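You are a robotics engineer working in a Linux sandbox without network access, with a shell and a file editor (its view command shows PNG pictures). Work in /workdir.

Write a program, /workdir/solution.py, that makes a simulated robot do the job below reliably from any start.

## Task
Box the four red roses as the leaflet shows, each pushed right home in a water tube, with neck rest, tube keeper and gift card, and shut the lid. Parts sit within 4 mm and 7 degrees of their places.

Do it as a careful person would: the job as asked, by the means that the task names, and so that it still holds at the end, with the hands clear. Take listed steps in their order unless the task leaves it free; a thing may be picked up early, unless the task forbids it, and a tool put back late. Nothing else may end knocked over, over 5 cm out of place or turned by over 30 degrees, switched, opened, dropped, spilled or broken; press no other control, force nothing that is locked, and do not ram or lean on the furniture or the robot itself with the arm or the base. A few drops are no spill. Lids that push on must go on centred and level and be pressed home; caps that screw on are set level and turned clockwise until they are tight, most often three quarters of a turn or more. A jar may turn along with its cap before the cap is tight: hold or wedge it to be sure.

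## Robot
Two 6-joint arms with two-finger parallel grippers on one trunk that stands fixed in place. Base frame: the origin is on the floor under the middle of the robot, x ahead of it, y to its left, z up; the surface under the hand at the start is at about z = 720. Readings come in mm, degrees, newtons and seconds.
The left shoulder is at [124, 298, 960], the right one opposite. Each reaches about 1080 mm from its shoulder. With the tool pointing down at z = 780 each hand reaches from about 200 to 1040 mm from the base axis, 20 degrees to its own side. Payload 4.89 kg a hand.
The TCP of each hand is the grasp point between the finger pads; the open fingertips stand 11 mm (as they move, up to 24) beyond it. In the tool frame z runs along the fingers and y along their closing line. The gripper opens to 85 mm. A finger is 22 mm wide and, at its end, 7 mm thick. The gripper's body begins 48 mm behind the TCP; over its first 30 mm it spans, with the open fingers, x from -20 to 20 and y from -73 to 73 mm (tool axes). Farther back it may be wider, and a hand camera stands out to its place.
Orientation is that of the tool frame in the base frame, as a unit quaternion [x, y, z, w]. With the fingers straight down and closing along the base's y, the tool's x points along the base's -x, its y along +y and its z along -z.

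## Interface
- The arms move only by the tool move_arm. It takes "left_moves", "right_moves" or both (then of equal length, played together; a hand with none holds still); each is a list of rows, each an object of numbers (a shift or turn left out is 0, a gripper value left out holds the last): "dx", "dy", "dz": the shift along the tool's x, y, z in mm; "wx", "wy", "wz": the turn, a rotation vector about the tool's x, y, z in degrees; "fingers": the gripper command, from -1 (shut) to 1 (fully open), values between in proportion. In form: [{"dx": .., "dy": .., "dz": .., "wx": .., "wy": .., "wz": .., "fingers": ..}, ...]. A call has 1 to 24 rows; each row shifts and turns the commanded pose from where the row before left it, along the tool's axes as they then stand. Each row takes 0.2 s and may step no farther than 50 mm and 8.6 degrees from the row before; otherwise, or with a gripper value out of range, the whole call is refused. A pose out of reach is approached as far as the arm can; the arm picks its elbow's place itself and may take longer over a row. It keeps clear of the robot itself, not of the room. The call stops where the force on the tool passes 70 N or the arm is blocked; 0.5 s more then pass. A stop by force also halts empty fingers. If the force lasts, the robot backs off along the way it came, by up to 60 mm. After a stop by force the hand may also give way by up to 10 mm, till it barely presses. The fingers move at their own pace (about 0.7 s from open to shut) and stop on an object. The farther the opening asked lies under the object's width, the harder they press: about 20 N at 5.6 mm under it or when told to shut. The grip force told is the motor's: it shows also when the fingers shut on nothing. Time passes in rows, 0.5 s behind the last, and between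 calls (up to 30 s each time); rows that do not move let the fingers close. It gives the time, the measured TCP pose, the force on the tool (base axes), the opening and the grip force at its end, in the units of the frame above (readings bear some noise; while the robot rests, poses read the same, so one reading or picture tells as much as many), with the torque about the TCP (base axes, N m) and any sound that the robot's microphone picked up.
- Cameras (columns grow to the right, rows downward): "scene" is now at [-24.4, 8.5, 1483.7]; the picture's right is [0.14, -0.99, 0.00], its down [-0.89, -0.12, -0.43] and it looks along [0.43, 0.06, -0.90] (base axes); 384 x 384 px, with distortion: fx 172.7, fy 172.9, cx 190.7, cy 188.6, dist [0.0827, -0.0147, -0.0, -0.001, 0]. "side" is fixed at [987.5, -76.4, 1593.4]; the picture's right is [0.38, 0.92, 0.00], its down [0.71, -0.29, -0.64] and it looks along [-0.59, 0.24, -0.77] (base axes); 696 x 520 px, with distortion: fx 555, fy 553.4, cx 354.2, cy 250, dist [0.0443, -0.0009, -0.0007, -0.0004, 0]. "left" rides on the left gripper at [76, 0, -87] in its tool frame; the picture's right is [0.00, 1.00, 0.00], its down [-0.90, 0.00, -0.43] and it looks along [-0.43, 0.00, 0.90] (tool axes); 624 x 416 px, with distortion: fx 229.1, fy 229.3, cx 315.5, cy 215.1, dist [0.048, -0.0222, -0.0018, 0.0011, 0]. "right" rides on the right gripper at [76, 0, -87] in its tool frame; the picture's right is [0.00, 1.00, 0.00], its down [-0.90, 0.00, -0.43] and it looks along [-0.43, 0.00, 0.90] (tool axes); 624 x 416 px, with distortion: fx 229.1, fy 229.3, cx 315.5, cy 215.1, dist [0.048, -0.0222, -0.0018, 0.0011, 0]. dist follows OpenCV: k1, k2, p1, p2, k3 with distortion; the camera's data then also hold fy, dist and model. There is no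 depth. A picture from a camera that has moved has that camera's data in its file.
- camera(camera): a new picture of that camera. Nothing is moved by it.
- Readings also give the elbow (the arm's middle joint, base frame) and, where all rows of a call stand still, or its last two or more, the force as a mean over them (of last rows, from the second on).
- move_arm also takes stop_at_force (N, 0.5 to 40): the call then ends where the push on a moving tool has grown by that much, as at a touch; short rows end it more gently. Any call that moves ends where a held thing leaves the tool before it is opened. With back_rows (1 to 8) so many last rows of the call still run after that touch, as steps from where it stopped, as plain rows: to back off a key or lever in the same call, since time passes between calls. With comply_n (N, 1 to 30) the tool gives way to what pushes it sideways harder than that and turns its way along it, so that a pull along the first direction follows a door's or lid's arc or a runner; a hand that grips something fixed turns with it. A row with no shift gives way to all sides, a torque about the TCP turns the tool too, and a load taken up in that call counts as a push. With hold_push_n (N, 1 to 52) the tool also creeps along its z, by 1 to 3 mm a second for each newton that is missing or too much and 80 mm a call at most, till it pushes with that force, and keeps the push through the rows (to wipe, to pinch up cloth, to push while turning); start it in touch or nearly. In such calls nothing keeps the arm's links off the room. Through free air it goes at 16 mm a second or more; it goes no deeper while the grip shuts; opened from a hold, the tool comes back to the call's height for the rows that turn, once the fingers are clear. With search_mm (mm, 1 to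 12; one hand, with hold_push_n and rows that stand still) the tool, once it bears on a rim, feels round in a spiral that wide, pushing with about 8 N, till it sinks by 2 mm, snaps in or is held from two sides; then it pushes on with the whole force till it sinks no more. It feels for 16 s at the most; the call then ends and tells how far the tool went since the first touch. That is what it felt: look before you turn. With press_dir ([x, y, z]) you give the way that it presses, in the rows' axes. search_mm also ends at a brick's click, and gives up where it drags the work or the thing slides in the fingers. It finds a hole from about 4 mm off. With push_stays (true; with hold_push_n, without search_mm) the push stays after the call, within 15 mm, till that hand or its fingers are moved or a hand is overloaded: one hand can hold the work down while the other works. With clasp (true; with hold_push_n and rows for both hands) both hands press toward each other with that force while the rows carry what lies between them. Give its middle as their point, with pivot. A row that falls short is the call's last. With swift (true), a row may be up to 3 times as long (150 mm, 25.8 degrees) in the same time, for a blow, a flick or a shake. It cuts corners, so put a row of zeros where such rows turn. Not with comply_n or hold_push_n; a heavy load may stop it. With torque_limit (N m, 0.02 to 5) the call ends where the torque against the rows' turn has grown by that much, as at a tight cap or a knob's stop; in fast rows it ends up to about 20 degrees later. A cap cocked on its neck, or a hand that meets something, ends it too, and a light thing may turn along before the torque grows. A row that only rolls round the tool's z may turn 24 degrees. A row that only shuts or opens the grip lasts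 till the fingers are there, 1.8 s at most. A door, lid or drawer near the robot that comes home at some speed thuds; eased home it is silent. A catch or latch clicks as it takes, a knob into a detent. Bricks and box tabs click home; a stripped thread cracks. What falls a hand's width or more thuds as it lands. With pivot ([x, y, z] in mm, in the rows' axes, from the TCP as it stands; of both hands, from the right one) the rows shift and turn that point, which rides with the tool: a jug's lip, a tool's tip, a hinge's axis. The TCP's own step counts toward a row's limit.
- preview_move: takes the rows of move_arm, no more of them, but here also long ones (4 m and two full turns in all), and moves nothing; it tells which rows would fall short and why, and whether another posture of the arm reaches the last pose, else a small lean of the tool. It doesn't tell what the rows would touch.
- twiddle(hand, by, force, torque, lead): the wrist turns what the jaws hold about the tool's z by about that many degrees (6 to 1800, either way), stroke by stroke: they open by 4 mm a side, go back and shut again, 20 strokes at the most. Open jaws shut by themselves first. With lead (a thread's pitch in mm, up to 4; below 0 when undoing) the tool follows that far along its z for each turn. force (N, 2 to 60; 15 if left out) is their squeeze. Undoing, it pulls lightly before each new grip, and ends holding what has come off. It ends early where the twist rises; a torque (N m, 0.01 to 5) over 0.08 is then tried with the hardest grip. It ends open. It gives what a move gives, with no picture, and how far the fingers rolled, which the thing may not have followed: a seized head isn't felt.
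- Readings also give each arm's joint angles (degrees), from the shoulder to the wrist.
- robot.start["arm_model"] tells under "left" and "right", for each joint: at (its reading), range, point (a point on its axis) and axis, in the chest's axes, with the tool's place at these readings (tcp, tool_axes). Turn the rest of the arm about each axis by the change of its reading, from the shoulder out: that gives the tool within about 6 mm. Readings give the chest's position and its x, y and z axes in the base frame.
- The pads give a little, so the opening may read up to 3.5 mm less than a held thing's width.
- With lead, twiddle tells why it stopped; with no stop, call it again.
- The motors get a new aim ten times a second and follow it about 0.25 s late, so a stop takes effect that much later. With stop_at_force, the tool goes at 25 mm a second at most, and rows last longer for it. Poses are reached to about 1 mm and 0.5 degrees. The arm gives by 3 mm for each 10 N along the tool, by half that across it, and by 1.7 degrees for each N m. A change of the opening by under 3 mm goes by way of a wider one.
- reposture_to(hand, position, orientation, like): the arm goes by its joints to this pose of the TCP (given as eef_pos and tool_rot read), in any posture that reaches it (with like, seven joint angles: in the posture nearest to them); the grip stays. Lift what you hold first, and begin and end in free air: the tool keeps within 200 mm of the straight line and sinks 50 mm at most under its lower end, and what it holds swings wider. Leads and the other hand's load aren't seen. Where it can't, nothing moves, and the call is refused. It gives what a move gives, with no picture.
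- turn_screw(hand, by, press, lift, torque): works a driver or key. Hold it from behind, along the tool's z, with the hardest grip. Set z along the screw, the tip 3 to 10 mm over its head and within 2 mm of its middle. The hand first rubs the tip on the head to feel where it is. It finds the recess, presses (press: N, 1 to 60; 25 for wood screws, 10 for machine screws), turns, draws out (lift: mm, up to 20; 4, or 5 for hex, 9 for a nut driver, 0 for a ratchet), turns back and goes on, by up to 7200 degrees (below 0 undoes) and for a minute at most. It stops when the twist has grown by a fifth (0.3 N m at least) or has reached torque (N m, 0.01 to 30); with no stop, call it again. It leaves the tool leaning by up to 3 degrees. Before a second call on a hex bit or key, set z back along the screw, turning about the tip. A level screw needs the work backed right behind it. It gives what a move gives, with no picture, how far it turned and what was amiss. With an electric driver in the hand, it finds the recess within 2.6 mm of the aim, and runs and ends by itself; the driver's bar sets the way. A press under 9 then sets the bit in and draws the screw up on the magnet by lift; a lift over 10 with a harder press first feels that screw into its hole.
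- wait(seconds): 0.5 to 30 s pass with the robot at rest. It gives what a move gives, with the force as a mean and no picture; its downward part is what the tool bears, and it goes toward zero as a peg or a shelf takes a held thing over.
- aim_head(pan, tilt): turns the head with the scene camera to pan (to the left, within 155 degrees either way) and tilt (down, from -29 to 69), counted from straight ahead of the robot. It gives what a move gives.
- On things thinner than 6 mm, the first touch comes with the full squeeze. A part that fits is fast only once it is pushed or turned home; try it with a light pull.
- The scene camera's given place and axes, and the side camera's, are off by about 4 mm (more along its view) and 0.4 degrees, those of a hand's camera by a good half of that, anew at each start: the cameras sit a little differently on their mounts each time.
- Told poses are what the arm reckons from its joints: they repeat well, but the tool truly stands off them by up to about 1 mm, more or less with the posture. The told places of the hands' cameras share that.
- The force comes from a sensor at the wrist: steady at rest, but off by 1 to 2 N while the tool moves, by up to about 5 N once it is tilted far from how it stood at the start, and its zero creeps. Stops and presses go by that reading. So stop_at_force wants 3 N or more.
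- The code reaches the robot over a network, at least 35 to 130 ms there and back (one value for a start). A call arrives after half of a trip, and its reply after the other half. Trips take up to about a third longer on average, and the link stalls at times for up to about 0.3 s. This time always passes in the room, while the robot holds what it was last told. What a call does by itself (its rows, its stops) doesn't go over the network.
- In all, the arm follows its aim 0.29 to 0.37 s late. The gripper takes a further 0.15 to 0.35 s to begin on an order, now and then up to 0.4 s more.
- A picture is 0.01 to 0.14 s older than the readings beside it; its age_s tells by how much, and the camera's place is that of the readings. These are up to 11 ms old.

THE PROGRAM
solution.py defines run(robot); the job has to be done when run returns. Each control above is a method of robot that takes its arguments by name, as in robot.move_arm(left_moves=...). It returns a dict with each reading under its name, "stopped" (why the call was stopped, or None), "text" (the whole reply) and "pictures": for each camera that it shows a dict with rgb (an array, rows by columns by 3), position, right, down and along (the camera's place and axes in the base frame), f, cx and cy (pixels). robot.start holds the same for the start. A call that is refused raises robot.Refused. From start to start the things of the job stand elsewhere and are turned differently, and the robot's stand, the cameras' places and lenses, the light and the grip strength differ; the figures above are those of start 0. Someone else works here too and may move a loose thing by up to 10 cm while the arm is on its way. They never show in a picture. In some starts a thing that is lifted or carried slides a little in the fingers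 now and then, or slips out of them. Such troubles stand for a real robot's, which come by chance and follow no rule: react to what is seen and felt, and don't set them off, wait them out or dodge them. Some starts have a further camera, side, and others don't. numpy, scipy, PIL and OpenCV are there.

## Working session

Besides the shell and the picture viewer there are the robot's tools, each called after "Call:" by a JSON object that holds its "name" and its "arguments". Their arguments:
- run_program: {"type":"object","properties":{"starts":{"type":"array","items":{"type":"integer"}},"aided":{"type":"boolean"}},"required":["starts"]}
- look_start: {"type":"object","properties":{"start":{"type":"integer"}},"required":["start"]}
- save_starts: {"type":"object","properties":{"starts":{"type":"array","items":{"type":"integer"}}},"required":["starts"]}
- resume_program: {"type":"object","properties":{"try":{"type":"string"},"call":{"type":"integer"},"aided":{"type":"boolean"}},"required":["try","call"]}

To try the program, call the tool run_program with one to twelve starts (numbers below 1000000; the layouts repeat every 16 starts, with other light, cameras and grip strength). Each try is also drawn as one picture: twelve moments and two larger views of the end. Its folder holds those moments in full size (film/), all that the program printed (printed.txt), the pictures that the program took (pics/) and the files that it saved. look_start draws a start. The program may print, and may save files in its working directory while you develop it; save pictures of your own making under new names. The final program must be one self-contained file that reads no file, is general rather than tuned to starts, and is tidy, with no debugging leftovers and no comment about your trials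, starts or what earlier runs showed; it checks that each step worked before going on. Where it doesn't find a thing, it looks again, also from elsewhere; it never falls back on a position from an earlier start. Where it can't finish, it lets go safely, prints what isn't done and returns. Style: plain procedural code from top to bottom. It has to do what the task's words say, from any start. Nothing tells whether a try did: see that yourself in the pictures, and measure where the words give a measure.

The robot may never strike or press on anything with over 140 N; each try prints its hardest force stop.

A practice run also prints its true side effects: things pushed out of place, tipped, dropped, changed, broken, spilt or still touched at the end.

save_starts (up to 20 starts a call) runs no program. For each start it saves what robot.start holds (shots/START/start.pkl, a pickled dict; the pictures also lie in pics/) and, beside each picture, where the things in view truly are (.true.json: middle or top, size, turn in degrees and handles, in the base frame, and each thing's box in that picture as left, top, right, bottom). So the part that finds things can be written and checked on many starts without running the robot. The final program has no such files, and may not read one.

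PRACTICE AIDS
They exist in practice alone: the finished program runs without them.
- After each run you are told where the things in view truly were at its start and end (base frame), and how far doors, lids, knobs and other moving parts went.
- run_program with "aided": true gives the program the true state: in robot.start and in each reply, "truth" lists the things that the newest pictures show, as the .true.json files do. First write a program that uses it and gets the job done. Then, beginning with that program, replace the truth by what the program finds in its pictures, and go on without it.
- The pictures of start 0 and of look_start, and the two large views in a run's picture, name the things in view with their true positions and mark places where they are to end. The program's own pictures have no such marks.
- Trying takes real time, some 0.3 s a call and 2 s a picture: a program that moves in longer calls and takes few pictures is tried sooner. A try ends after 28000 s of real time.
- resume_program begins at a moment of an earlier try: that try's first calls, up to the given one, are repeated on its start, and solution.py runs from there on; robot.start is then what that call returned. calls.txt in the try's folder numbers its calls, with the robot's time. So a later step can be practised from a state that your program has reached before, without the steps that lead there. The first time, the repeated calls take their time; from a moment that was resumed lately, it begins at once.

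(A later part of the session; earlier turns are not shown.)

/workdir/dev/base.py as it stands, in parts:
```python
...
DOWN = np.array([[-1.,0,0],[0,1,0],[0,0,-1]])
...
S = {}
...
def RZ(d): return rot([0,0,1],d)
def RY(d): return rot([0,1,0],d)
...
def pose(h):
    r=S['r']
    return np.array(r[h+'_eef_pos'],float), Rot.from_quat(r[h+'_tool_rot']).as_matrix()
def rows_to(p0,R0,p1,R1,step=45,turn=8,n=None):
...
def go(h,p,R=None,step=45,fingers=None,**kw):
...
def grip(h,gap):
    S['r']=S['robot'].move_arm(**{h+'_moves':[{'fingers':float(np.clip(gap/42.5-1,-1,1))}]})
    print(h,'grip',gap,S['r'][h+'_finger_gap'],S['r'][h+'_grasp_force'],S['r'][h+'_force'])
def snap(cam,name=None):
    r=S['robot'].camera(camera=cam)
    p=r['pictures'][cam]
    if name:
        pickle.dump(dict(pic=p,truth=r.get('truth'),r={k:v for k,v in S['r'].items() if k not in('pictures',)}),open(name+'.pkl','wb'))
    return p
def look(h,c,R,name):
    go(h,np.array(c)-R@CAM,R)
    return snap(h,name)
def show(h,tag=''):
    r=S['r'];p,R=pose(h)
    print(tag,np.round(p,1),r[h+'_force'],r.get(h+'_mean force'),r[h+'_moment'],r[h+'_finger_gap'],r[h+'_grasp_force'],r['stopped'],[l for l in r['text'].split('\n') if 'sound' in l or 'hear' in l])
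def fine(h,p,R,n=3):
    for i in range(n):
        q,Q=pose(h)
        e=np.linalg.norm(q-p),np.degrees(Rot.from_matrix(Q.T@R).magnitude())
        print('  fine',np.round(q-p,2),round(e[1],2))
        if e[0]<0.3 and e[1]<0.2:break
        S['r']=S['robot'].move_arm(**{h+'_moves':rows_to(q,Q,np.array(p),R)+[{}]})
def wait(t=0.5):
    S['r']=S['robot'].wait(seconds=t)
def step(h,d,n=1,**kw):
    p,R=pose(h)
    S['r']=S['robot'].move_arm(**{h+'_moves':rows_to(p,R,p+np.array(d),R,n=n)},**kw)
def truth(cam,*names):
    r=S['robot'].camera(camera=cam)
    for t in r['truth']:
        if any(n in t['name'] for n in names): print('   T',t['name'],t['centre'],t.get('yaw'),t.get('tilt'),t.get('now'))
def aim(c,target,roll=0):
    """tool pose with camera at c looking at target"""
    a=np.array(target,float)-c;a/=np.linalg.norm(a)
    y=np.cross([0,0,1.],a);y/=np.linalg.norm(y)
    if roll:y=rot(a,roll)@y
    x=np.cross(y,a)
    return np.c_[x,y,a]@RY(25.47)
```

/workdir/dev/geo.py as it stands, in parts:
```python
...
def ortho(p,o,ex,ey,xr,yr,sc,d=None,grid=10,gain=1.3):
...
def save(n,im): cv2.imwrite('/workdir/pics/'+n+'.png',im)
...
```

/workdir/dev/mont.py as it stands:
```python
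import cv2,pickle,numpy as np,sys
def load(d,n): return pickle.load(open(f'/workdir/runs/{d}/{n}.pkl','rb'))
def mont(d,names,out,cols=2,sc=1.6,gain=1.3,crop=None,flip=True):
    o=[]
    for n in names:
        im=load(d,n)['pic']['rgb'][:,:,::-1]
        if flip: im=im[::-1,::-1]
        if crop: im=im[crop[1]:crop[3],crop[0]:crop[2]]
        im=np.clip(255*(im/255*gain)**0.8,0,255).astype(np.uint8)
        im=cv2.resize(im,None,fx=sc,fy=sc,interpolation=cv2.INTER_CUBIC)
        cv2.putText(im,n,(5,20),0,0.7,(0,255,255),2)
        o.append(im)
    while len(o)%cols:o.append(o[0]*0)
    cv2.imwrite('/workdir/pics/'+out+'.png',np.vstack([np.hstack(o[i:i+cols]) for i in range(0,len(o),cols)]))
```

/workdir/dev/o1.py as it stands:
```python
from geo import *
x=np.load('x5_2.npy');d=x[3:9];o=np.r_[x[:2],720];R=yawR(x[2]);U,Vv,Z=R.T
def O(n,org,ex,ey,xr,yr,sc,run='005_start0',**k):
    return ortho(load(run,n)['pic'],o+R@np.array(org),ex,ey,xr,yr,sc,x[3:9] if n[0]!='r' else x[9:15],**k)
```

View /workdir/pics/m1.png

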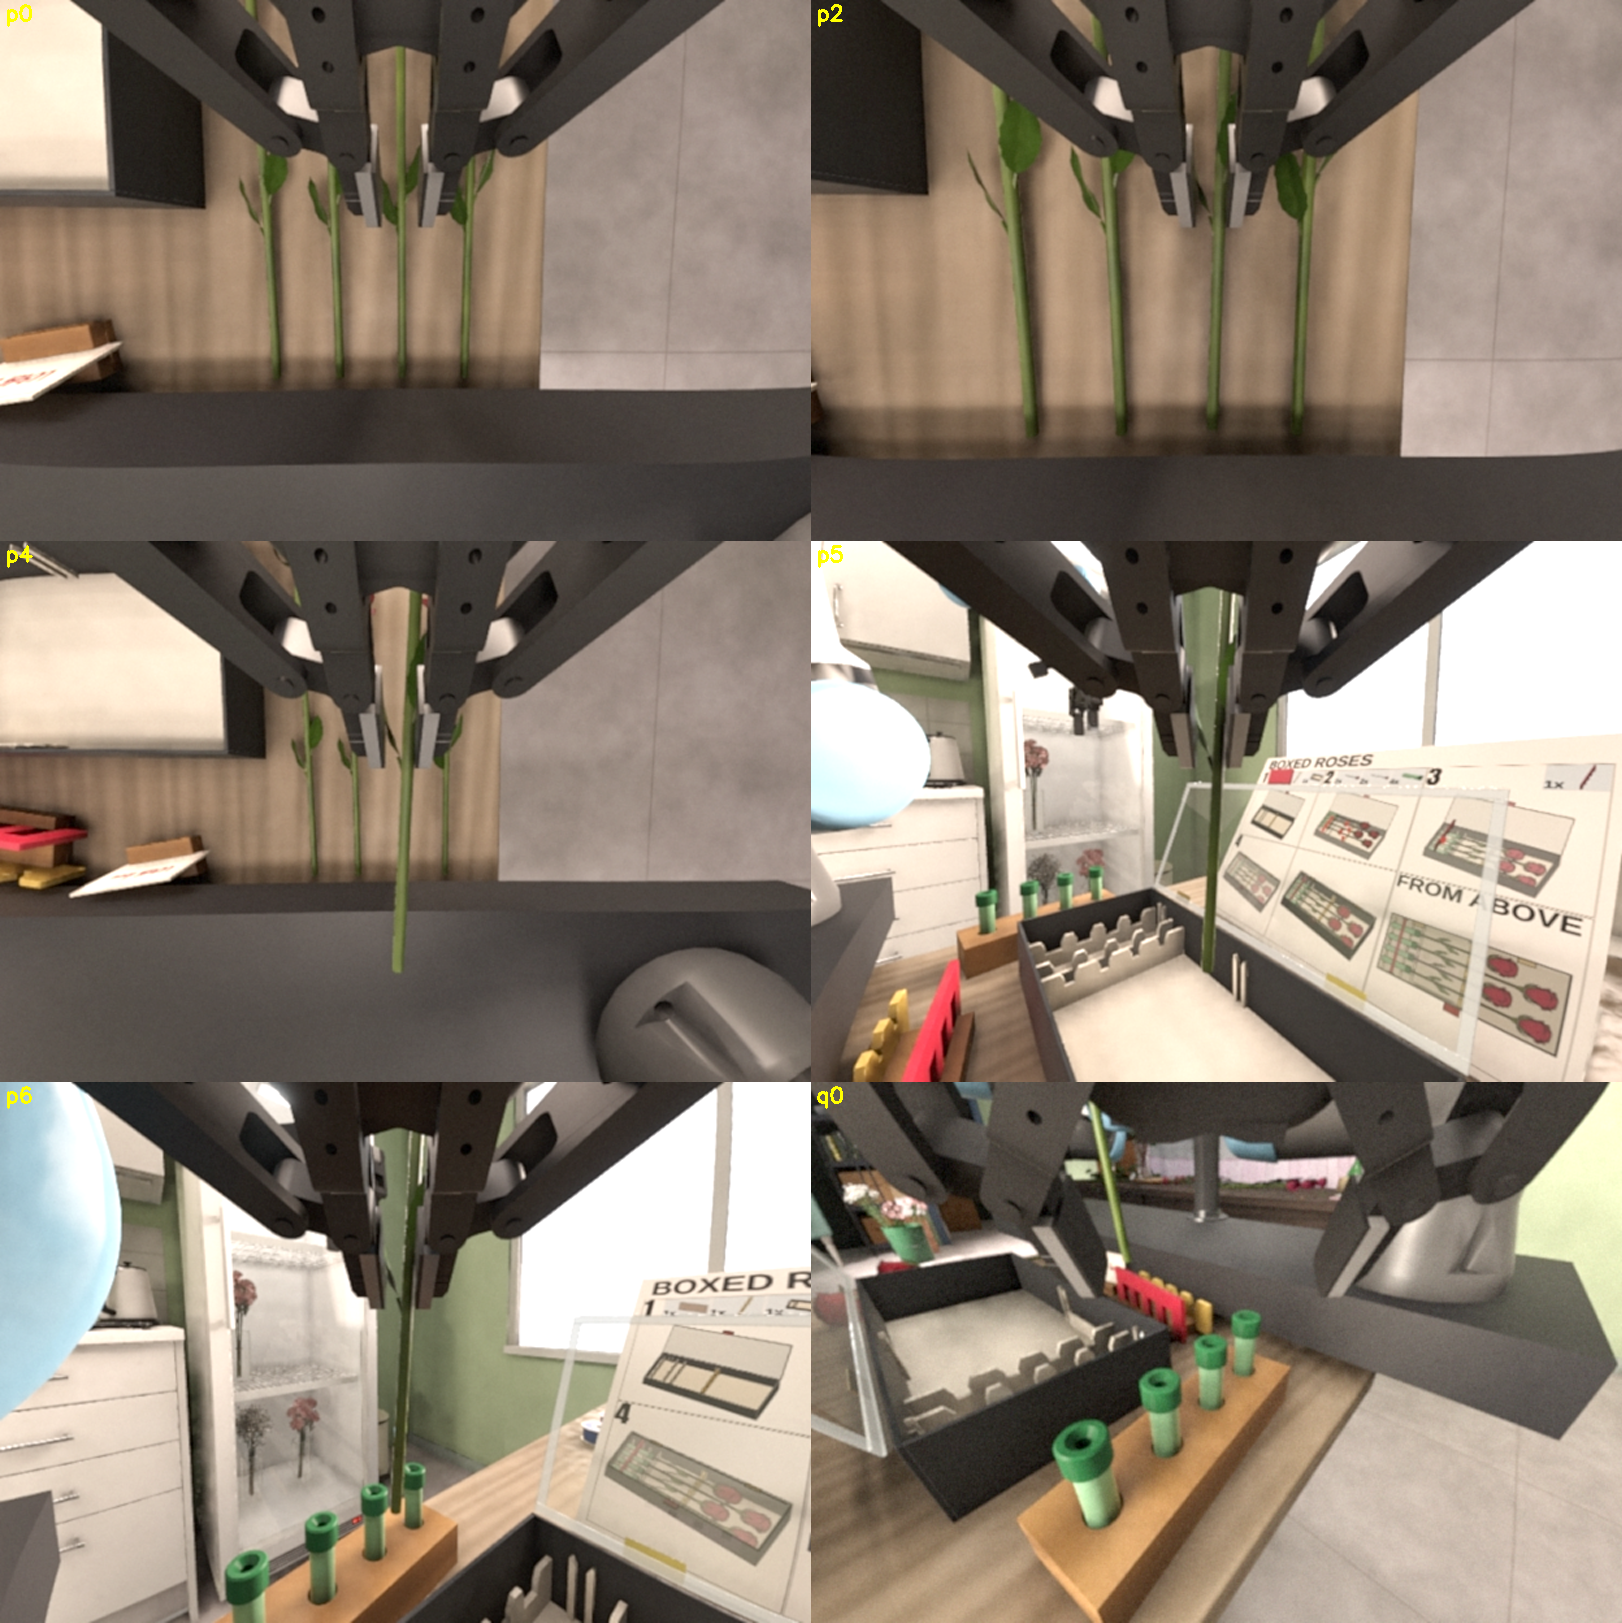

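```bash
cd /workdir/dev; python3 -c "
from o1 import *
dr=x[9:15]
a=[]
for run,n in [('004_start0','a14'),('006_start0','p0'),('004_start0','a13'),('004_start0','a12')]:
  for y,L in [(-157,241)]:
    e=np.array([np.sqrt(1-(20/L)**2),0,20/L])
    a.append(ortho(load(run,n)['pic'],[165.5,y,723],e,[0,1,0],(-10,350),(-65,25) if n!='a14' else (-25,25),5,dr))
a.append(ortho(load('004_start0','a3')['pic'],[165.5,-157,723],e,[0,0,1],(-10,350),(-10,50),5,d))
save('m1',np.vstack(a))
"; cat > /workdir/dev/e1.py <<'E'
def pv(h,p,R):
    p0,R0=pose(h)
    r=S['robot'].preview_move(**{h+'_moves':rows_to(p0,R0,np.array(p,float),R,n=6)})
    print({k:v for k,v in r.items() if k!='text'});print(r['text'])
def run(robot):
    S['robot']=robot;S['r']=robot.start
    pv('right',[230,-290,780],DOWN)
    pv('right',[330,-290,780],DOWN)
    RV=RZ(50)@RY(-60)@DOWN
    pv('right',[299,350,960],RV)
    pv('right',[299,350,960],RZ(35)@RV)
    pv('left',[299,350,960],RZ(179)@DOWN)
E
cd /workdir; cat dev/base.py dev/e1.py > solution.py
```

```text
(no output)
```

Call:
{"name": "run_program", "arguments": {"starts": [0]}}

```text
start 0: the program ran to its end; ended at 0 s after 5 calls; force stops 0; side effects: none; picture: runs/007_start0/film.png
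truly, at the start (base frame, mm): long rose box middle [368.0, 111.0, 752.0], turned -91.0 degrees; neck rest middle [187.0, 182.0, 745.0], turned -99.0 degrees; tube keeper middle [222.0, 177.0, 753.0], turned -99.0 degrees; gift card middle [182.0, 23.0, 753.0], turned -81.0 degrees; water tube middle [264.0, 358.0, 766.0], turned -83.0 degrees; water tube middle [310.0, 363.0, 766.0], turned -83.0 degrees; water tube middle [356.0, 368.0, 766.0], turned -83.0 degrees; water tube middle [401.0, 373.0, 766.0], turned -83.0 degrees; long red rose middle [332.0, -114.0, 733.0], turned 0.0 degrees; short red rose middle [297.0, -157.0, 734.0], turned 0.0 degrees; long red rose middle [332.0, -200.0, 733.0], turned 0.0 degrees; short red rose middle [297.0, -243.0, 734.0], turned 0.0 degrees; rose box leaflet middle [638.0, 80.0, 853.0], turned -95.0 degrees; rose box lid middle [486.0, 109.0, 863.0], turned to 112.0 degrees (shut 0.0, open 112.0); tube rack middle [333.0, 366.0, 738.0], turned -83.0 degrees
truly, at the end (base frame, mm): long rose box middle [368.0, 111.0, 752.0], turned -91.0 degrees; neck rest middle [187.0, 182.0, 745.0], turned -99.0 degrees; tube keeper middle [222.0, 177.0, 753.0], turned -99.0 degrees; gift card middle [182.0, 23.0, 753.0], turned -81.0 degrees; water tube middle [264.0, 358.0, 766.0], turned -83.0 degrees; water tube middle [310.0, 363.0, 766.0], turned -83.0 degrees; water tube middle [356.0, 368.0, 766.0], turned -83.0 degrees; water tube middle [401.0, 373.0, 766.0], turned -83.0 degrees; long red rose middle [332.0, -114.0, 733.0], turned 0.0 degrees; short red rose middle [297.0, -157.0, 734.0], turned 0.0 degrees; long red rose middle [332.0, -200.0, 733.0], turned 0.0 degrees; short red rose middle [297.0, -243.0, 734.0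], turned 0.0 degrees; rose box leaflet middle [638.0, 80.0, 853.0], turned -95.0 degrees; rose box lid middle [486.0, 109.0, 863.0], turned to 112.0 degrees (shut 0.0, open 112.0); tube rack middle [333.0, 366.0, 738.0], turned -83.0 degrees
truly, parts that move: rose box lid turns from 0 (shut) to 112 (open) degrees: 112 at the start, 112 to 112 on the way, 112 at the end
{'stopped': None, 'right hand would fall short': "row 6 (row 6: the arm would meet the robot's body; short by 62.0 mm and 0.0 degrees; no clear posture reaches the last pose from here; it does with the tool turned by [-11.0, 11.0, 0.0] degrees about the base axes)", 'pictures': {}}
right hand would fall short: row 6 (row 6: the arm would meet the robot's body; short by 62.0 mm and 0.0 degrees; no clear posture reaches the last pose from here; it does with the tool turned by [-11.0, 11.0, 0.0] degrees about the base axes)
{'stopped': None, 'every row is in reach': '', 'pictures': {}}
every row is in reach
{'stopped': None, 'right hand would fall short': 'row 6 (row 6: the arm would meet the other arm; short by 24.0 mm and 3.0 degrees; no clear posture reaches the last pose from here; it does with the tool turned by [-11.0, 10.0, 0.0] degrees about the base axes)', 'pictures': {}}
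right hand would fall short: row 6 (row 6: the arm would meet the other arm; short by 24.0 mm and 3.0 degrees; no clear posture reaches the last pose from here; it does with the tool turned by [-11.0, 10.0, 0.0] degrees about the base axes)
{'stopped': None, 'every row is in reach': '', 'pictures': {}}
every row is in reach
{'stopped': None, 'every row is in reach': '', 'pictures': {}}
every row is in reach
```

View /workdir/pics/m1.png

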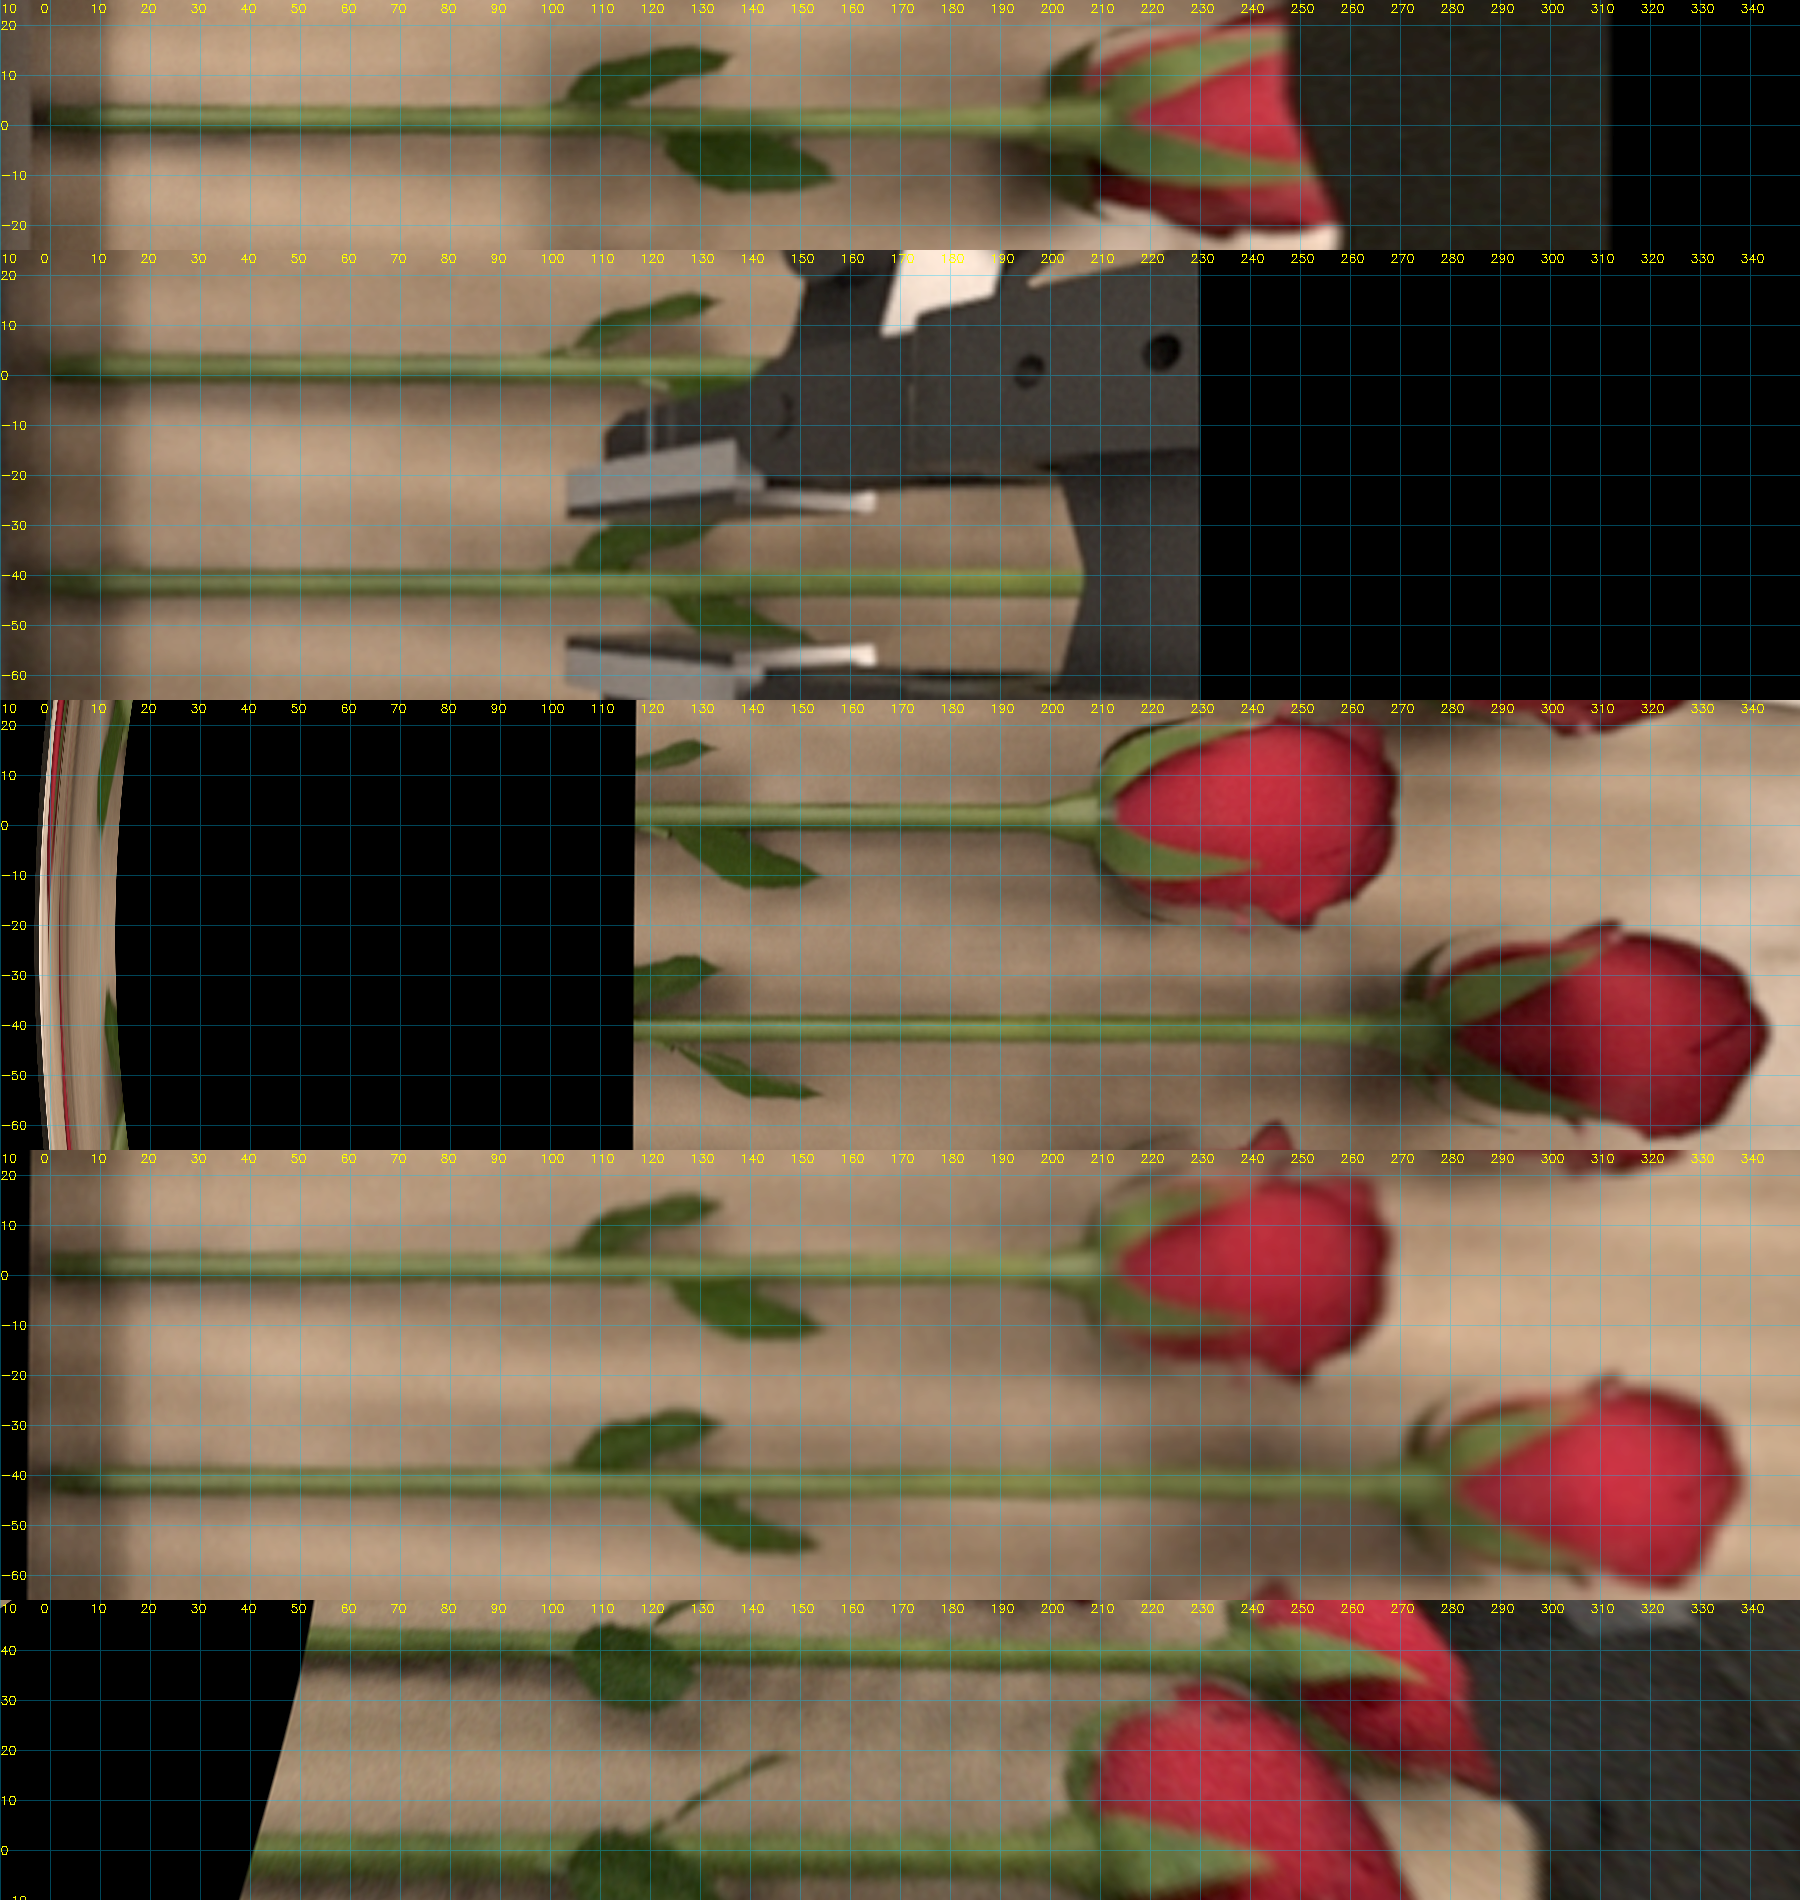

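```bash
cd /workdir; cat > dev/e1.py <<'E'
def run(robot):
    S['robot']=robot;S['r']=robot.start
    go('left',[600,500,1050]);go('right',[400,-300,1000],fingers=16/42.5-1)
    G=np.array([0,0,21.])
    R=RY(30)@DOWN
    g=np.array([165.5+87,-200,728.7])
    go('right',g-R@G+[0,0,60],R);snap('right','p0')
    go('right',g-R@G+[0,0,8],R)
    fine('right',g-R@G+[0,0,8],R)
    step('right',[0,0,-12],6,stop_at_force=4);show('right','down');wait();show('right')
    p,_=pose('right');fine('right',p+[0,0,1],R);show('right')
    grip('right',0);wait();show('right','grip');snap('right','p2')
    p,Q=pose('right')
    e=np.array([np.cos(0.065),0,np.sin(0.065)])
    tip=Q.T@(np.array([165.5,-200,723])-p);tip[1]=0;ax=Q.T@e;ax[1]=0
    print('tip',tip,ax)
    go('right',g-R@G+[0,0,150],R,step=15);wait();show('right','up');snap('right','p3')
    wait(5);snap('right','p4');truth('side','long red')
    a=np.degrees(np.arctan2(ax[2],-ax[0]))
    RV=RZ(80)@RY(-90+3.7)@R
    print(RV@ax)
    go('right',np.array([330,0,960])-RV@G,RV);wait();show('right','vert');snap('right','p5');truth('side','long red')
    m=np.array([310,363,805.])
    top=m+[0,0,10]
    go('right',top+[0,0,20]-RV@tip,RV)
    fine('right',top-RV@tip,RV);snap('right','p6');truth('side','long red')
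    c=m+[170,90,150]
    RL=aim(c,m,-90)
    print(RL)
    look('left',c,RZ(-20)@RY(35)@DOWN,'q0')
    wait();show('right')
    for i in range(30):
        step('right',[0,0,-3],stop_at_force=20);wait();show('right',i)
        if i==6: snap('left','q1')
        if S['r']['right_force'][2]>20:break
    snap('left','q2');snap('right','p7');truth('left','tube','long red')
    go('right',pose('right')[0]+[0,0,20],step=5);wait();show('right')
    go('right',pose('right')[0]+[0,0,80],step=15);wait();show('right')
    snap('left','q3');snap('right','p8');truth('left','tube','long red')
E
cat dev/base.py dev/e1.py > solution.py
```

```text
(no output)
```

Call:
{"name": "run_program", "arguments": {"starts": [0], "aided": true}}

```text
start 0: the program ran to its end; ended at 105 s after 104 calls; force stops 0; side effects: rb rose is still touched; picture: runs/008_start0/film.png
truly, at the start (base frame, mm): long rose box middle [368.0, 111.0, 752.0], turned -91.0 degrees; neck rest middle [187.0, 182.0, 745.0], turned -99.0 degrees; tube keeper middle [222.0, 177.0, 753.0], turned -99.0 degrees; gift card middle [182.0, 23.0, 753.0], turned -81.0 degrees; water tube middle [264.0, 358.0, 766.0], turned -83.0 degrees; water tube middle [310.0, 363.0, 766.0], turned -83.0 degrees; water tube middle [356.0, 368.0, 766.0], turned -83.0 degrees; water tube middle [401.0, 373.0, 766.0], turned -83.0 degrees; long red rose middle [332.0, -114.0, 733.0], turned 0.0 degrees; short red rose middle [297.0, -157.0, 734.0], turned 0.0 degrees; long red rose middle [332.0, -200.0, 733.0], turned 0.0 degrees; short red rose middle [297.0, -243.0, 734.0], turned 0.0 degrees; rose box leaflet middle [638.0, 80.0, 853.0], turned -95.0 degrees; rose box lid middle [486.0,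 109.0, 863.0], turned to 112.0 degrees (shut 0.0, open 112.0); tube rack middle [333.0, 366.0, 738.0], turned -83.0 degrees
truly, at the end (base frame, mm): long rose box middle [368.0, 111.0, 752.0], turned -91.0 degrees; neck rest middle [187.0, 182.0, 745.0], turned -99.0 degrees; tube keeper middle [222.0, 177.0, 753.0], turned -99.0 degrees; gift card middle [182.0, 23.0, 753.0], turned -81.0 degrees; water tube middle [264.0, 357.0, 766.0], turned -83.0 degrees; water tube middle [311.0, 363.0, 856.0], turned -83.0 degrees; water tube middle [356.0, 368.0, 766.0], turned -83.0 degrees; water tube middle [401.0, 373.0, 766.0], turned -83.0 degrees; long red rose middle [332.0, -114.0, 733.0], turned 0.0 degrees; short red rose middle [297.0, -157.0, 734.0], turned 0.0 degrees; long red rose middle [311.0, 365.0, 996.0], turned 80.0 degrees; short red rose middle [297.0, -243.0, 734.0], turned 0.0 degrees; tube rack middle [333.0, 365.0, 738.0], turned -83.0 degrees; slotted block middle [205.0, 180.0, 729.0], turned -99.0 degrees; rose box lid middle [486.0, 109.0, 863.0], turned to 112.0 degrees (shut 0.0, open 112.0); satin reel middle [830.0, 355.0, 733.0], turned -180.0 degrees
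truly, parts that move: rose box lid turns from 0 (shut) to 112 (open) degrees: 112 at the start, 112 to 112 on the way, 112 at the end
] 5.9 18.4 None []
17 [307.  344.8 859.5] [-1.6, -1.0, 1.4] [-1.57, -0.99, 1.36] [-0.03, -0.11, -0.04] 5.9 18.8 None []
18 [307.  345.  856.4] [-1.9, -0.8, 1.2] [-1.78, -0.85, 1.04] [-0.03, -0.12, -0.05] 5.9 18.3 None []
19 [306.8 345.9 853.1] [-1.7, -0.7, 0.9] [-1.47, -1.0, 0.93] [-0.03, -0.13, -0.04] 5.9 18.2 None []
20 [306.8 345.9 849.9] [-1.6, -1.4, 0.9] [-1.64, -1.18, 0.92] [0.04, -0.11, -0.03] 5.9 18.5 None []
21 [306.6 345.8 847. ] [-1.7, -1.1, 1.0] [-1.66, -0.89, 1.01] [0.01, -0.11, -0.06] 5.9 18.9 None []
22 [306.7 346.  843.8] [-1.5, -0.9, 1.2] [-1.63, -0.83, 1.32] [-0.03, -0.11, -0.03] 5.9 18.5 None []
23 [306.8 346.  840.5] [-1.6, -1.0, 1.1] [-1.65, -1.0, 1.06] [-0.06, -0.11, -0.02] 5.9 17.8 None []
24 [306.8 345.9 837.8] [-1.7, -1.1, 2.5] [-1.9, -1.09, 2.42] [-0.02, -0.13, -0.06] 5.9 18.4 None []
25 [306.8 345.6 837.5] [-2.3, -1.5, 7.1] [-2.22, -1.69, 7.48] [0.04, -0.16, -0.09] 5.9 18.2 None []
26 [307.  345.2 837.3] [-2.1, -2.1, 12.8] [-2.19, -1.9, 12.74] [0.1, -0.12, -0.06] 5.9 18.3 None []
27 [307.1 345.2 837. ] [-2.1, -1.8, 17.0] [-2.15, -1.74, 16.65] [0.16, -0.14, -0.03] 5.9 18.4 None []
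28 [307.  345.9 835.6] [-2.3, -0.8, 21.1] [-2.13, -0.9, 21.3] [0.34, -0.17, -0.05] 5.9 18.8 None []
   T tube keeper [222.0, 177.0, 753.0] -99.0 0 None
   T water tube [264.0, 358.0, 766.0] -83.0 0 None
   T water tube [310.0, 364.0, 766.0] -83.0 1 None
   T water tube [356.0, 368.0, 766.0] -83.0 0 None
   T water tube [401.0, 373.0, 766.0] -83.0 0 None
   T long red rose [332.0, -114.0, 733.0] 0.0 86 None
   T long red rose [310.0, 365.0, 907.0] 80.0 1 None
   T tube rack [333.0, 366.0, 738.0] -83.0 0 None
right go [307.  345.9 855.6] err [ 0.2 -0.7 -9.8] 1.38 None [-1.7, -1.1, 0.3] [56.7, 50.1, 0.0, 98.3, 202.5, 70.9, -13.7] 100.8
 [307.2 345.3 846. ] [-1.9, -1.0, 0.4] [-1.95, -1.03, 0.28] [0.09, -0.13, -0.08] 5.9 18.9 None []
right go [307.2 345.3 926. ] err [ 0.3  0.4 -0.4] 0.11 None [-1.7, -0.9, 0.5] [56.7, 41.3, 0.0, 98.8, 194.1, 71.0, -13.7] 103.7
 [307.5 345.7 925.5] [-2.1, -1.0, 0.6] [-1.83, -1.17, 0.5] [0.02, -0.2, -0.12] 5.9 18.0 None []
   T tube keeper [222.0, 177.0, 753.0] -99.0 0 None
   T water tube [264.0, 357.0, 766.0] -83.0 0 None
   T water tube [311.0, 363.0, 856.0] -83.0 1 None
   T water tube [356.0, 368.0, 766.0] -83.0 0 None
   T water tube [401.0, 373.0, 766.0] -83.0 0 None
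   T long red rose [332.0, -114.0, 733.0] 0.0 86 None
   T long red rose [311.0, 365.0, 996.0] 80.0 1 None
   T tube rack [333.0, 365.0, 738.0] -83.0 0 None
```

```bash
cd /workdir; cat runs/008_start0/printed.txt | cut -c1-150 | head -62; cd dev; python3 -c "
from mont import *
mont('008_start0',['p4','p6','p7','p8','q0','q1','q2','q3'],'m1',sc=1,cols=2)
"
```

```text
left go [ 600.  500. 1050.] err [0.  0.  0.2] 0.2 None [0.3, 0.2, 0.6] [-22.6, 6.5, 0.0, 96.7, 103.1, 90.1, -22.5] 1.1
right go [ 400. -300. 1000.] err [ 0.1  0.1 -0.6] 0.26 None [0.4, -0.2, 0.3] [-2.5, -19.0, 0.0, 126.9, 108.0, 89.8, -2.6] 3.0
right go [ 263.  -200.   806.9] err [-1.1 -0.9  0.5] 0.49 None [-0.1, -0.6, 0.8] [14.3, 6.7, 0.0, 137.1, 114.3, 83.3, 12.5] 4.9
right go [ 263.  -200.   754.9] err [0.  0.1 0.3] 0.36 None [-0.4, -0.4, 1.1] [14.1, 15.8, 0.0, 139.2, 125.6, 82.8, 12.0] 6.2
  fine [0.   0.1  0.31] 0.36
  fine [ 1.    0.2  -0.59] 0.47
  fine [-0.1   0.1   0.71] 0.61
down [ 262.2 -200.1  746.4] [0.4, -0.7, 1.7] None [0.08, -0.11, -0.02] 15.8 0.0 stopped in row 6 (right hand): the force on the tool changed by as muc
 [ 263.1 -199.7  746.4] [-0.6, -0.7, 1.2] [-0.5, -0.52, 1.17] [0.07, -0.15, -0.02] 15.8 0.1 None []
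  fine [ 0.  0. -1.] 0.26
  fine [ 0.1  0.2 -0.1] 0.26
  fine [ 0.1  0.1 -0.1] 0.5
 [ 263.2 -199.5  747.3] [-0.5, -0.3, 0.9] None [0.02, -0.14, 0.0] 15.8 0.0 None []
right grip 0 5.9 19.2 [-0.5, -0.6, 0.8]
grip [ 262.3 -199.8  747.5] [-0.6, -0.5, 0.8] [-0.35, -0.48, 0.68] [0.05, -0.14, -0.03] 5.9 18.4 None []
tip [71.55951604  0.         69.64018344] [-0.83154683  0.         -0.55545428]
right go [ 263.  -200.   896.9] err [0.9 0.3 0.2] 0.38 None [-0.3, -0.3, 0.3] [14.3, -4.9, 0.0, 130.5, 96.2, 83.1, 12.5] 21.1
up [ 263.8 -199.7  896.9] [-0.2, -0.4, 0.1] [-0.3, -0.53, 0.11] [0.03, -0.01, -0.03] 5.9 18.6 None []
   T long red rose [332.0, -114.0, 733.0] 0.0 86 None
   T long red rose [334.0, -200.0, 882.0] -1.0 87 None
[-1.27345815e-04 -7.22214007e-04  9.99999525e-01]
right go [327.  -17.2 971.7] err [-0.2 -1.   1.4] 0.46 None [-1.4, -1.2, 0.7] [15.4, -1.7, 0.0, 150.0, 181.6, 41.0, -49.1] 31.6
vert [326.9 -18.2 973. ] [-1.6, -1.1, 0.9] [-1.43, -1.27, 0.87] [0.02, -0.1, -0.04] 5.9 18.5 None []
   T long red rose [332.0, -114.0, 733.0] 0.0 86 None
   T long red rose [330.0, 0.0, 1042.0] 80.0 0 None
right go [306.8 345.  933.2] err [ 0.3  0.1 -0.4] 0.08 None [-2.0, -1.0, 1.2] [56.6, 40.4, 0.0, 98.8, 193.1, 70.7, -13.5] 35.4
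  fine [ 0.27  0.06 19.63] 0.08
  fine [ 0.47 -0.04 -0.37] 0.19
  fine [ 0.47 -0.04 -0.27] 0.19
   T long red rose [332.0, -114.0, 733.0] 0.0 86 None
   T long red rose [309.0, 364.0, 983.0] 80.0 0 None
[[-0.12270641  0.54347658 -0.83040734]
 [ 0.95656179  0.2877229   0.04695816]
 [ 0.26444786 -0.78857386 -0.55517438]]
left go [491.6 448.8 840.1] err [ 0.6 -0.2 -0.7] 0.38 None [-1.2, -1.3, 0.9] [-11.8, 23.4, 0.0, 108.4, 101.0, 107.7, -26.6] 40.7
 [306.7 344.9 913.4] [-1.3, -1.1, 0.9] [-1.42, -0.94, 0.97] [0.01, -0.07, -0.05] 5.9 18.2 None []
0 [306.6 344.9 910.3] [-1.0, -0.9, 1.2] [-1.24, -0.92, 1.09] [-0.04, -0.06, 0.0] 5.9 18.4 None []
1 [306.6 345.  907.2] [-1.3, -0.8, 1.3] [-1.59, -0.76, 1.43] [-0.07, -0.08, 0.0] 5.9 17.9 None []
2 [306.6 344.9 904.2] [-1.7, -0.6, 1.3] [-1.78, -0.81, 1.26] [-0.06, -0.12, -0.08] 5.9 18.2 None []
3 [306.4 345.1 901.1] [-1.4, -0.9, 1.1] [-1.57, -0.95, 1.07] [-0.01, -0.09, -0.04] 5.9 18.4 None []
4 [306.5 344.8 897.8] [-1.4, -0.8, 1.3] [-1.49, -0.82, 1.25] [-0.06, -0.1, -0.03] 5.9 18.3 None []
5 [306.8 344.9 895.1] [-1.7, -0.5, 0.8] [-1.79, -0.69, 0.87] [-0.03, -0.14, -0.08] 5.9 18.5 None []
6 [306.8 344.8 892. ] [-1.4, -0.9, 1.2] [-1.48, -0.79, 1.2] [-0.04, -0.09, -0.03] 5.9 18.2 None []
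7 [306.7 344.9 888.7] [-1.5, -1.0, 1.0] [-1.56, -0.84, 0.86] [-0.02, -0.09, -0.02] 5.9 18.0 None []
8 [306.8 345.  885.9] [-1.8, -1.2, 1.2] [-1.63, -1.11, 1.35] [-0.03, -0.1, -0.07] 5.9 18.2 None []
9 [306.7 344.9 883. ] [-1.5, -0.9, 1.4] [-1.43, -0.9, 1.31] [-0.07, -0.1, -0.04] 5.9 18.4 None []
10 [306.5 345.  880. ] [-1.9, -1.1, 1.2] [-1.56, -0.92, 0.95] [-0.01, -0.15, -0.1] 5.9 18.5 None []
11 [307.  345.  876.8] [-1.3, -0.8, 0.8] [-1.42, -0.9, 0.9] [-0.03, -0.09, -0.04] 5.9 18.8 None []
12 [306.6 344.8 873.9] [-1.5, -0.7, 1.1] [-1.69, -0.67, 0.89] [-0.06, -0.1, -0.05] 5.9 18.3 None []
13 [306.5 344.9 870.6] [-1.7, -0.7, 1.1] [-1.74, -0.69, 1.09] [-0.06, -0.12, -0.07] 5.9 18.2 None []
14 [306.7 345.  867.8] [-1.6, -1.1, 0.9] [-1.79, -1.0, 0.89] [0.01, -0.11, -0.06] 5.9 19.0 None []
15 [307.  345.1 864.7] [-2.0, -1.1, 1.2] [-1.82, -1.16, 1.03] [-0.04, -0.15, -0.08] 5.9 17.9 None []
16 [306.8 344.9 862.4] [-1.7, -0.8, 1.0] [-1.81, -0.74, 1.0] [-0.04, -0.13, -0.06] 5.9 18.4 None []
17 [307.  344.8 859.5] [-1.6, -1.0, 1.4] [-1.57, -0.99, 1.36] [-0.03, -0.11, -0.04] 5.9 18.8 None []
18 [307.  345.  856.4] [-1.9, -0.8, 1.2] [-1.78, -0.85, 1.04] [-0.03, -0.12, -0.05] 5.9 18.3 None []
19 [306.8 345.9 853.1] [-1.7, -0.7, 0.9] [-1.47, -1.0, 0.93] [-0.03, -0.13, -0.04] 5.9 18.2 None []
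20 [306.8 345.9 849.9] [-1.6, -1.4, 0.9] [-1.64, -1.18, 0.92] [0.04, -0.11, -0.03] 5.9 18.5 None []
21 [306.6 345.8 847. ] [-1.7, -1.1, 1.0] [-1.66, -0.89, 1.01] [0.01, -0.11, -0.06] 5.9 18.9 None []
22 [306.7 346.  843.8] [-1.5, -0.9, 1.2] [-1.63, -0.83, 1.32] [-0.03, -0.11, -0.03] 5.9 18.5 None []
23 [306.8 346.  840.5] [-1.6, -1.0, 1.1] [-1.65, -1.0, 1.06] [-0.06, -0.11, -0.02] 5.9 17.8 None []
24 [306.8 345.9 837.8] [-1.7, -1.1, 2.5] [-1.9, -1.09, 2.42] [-0.02, -0.13, -0.06] 5.9 18.4 None []
25 [306.8 345.6 837.5] [-2.3, -1.5, 7.1] [-2.22, -1.69, 7.48] [0.04, -0.16, -0.09] 5.9 18.2 None []
```

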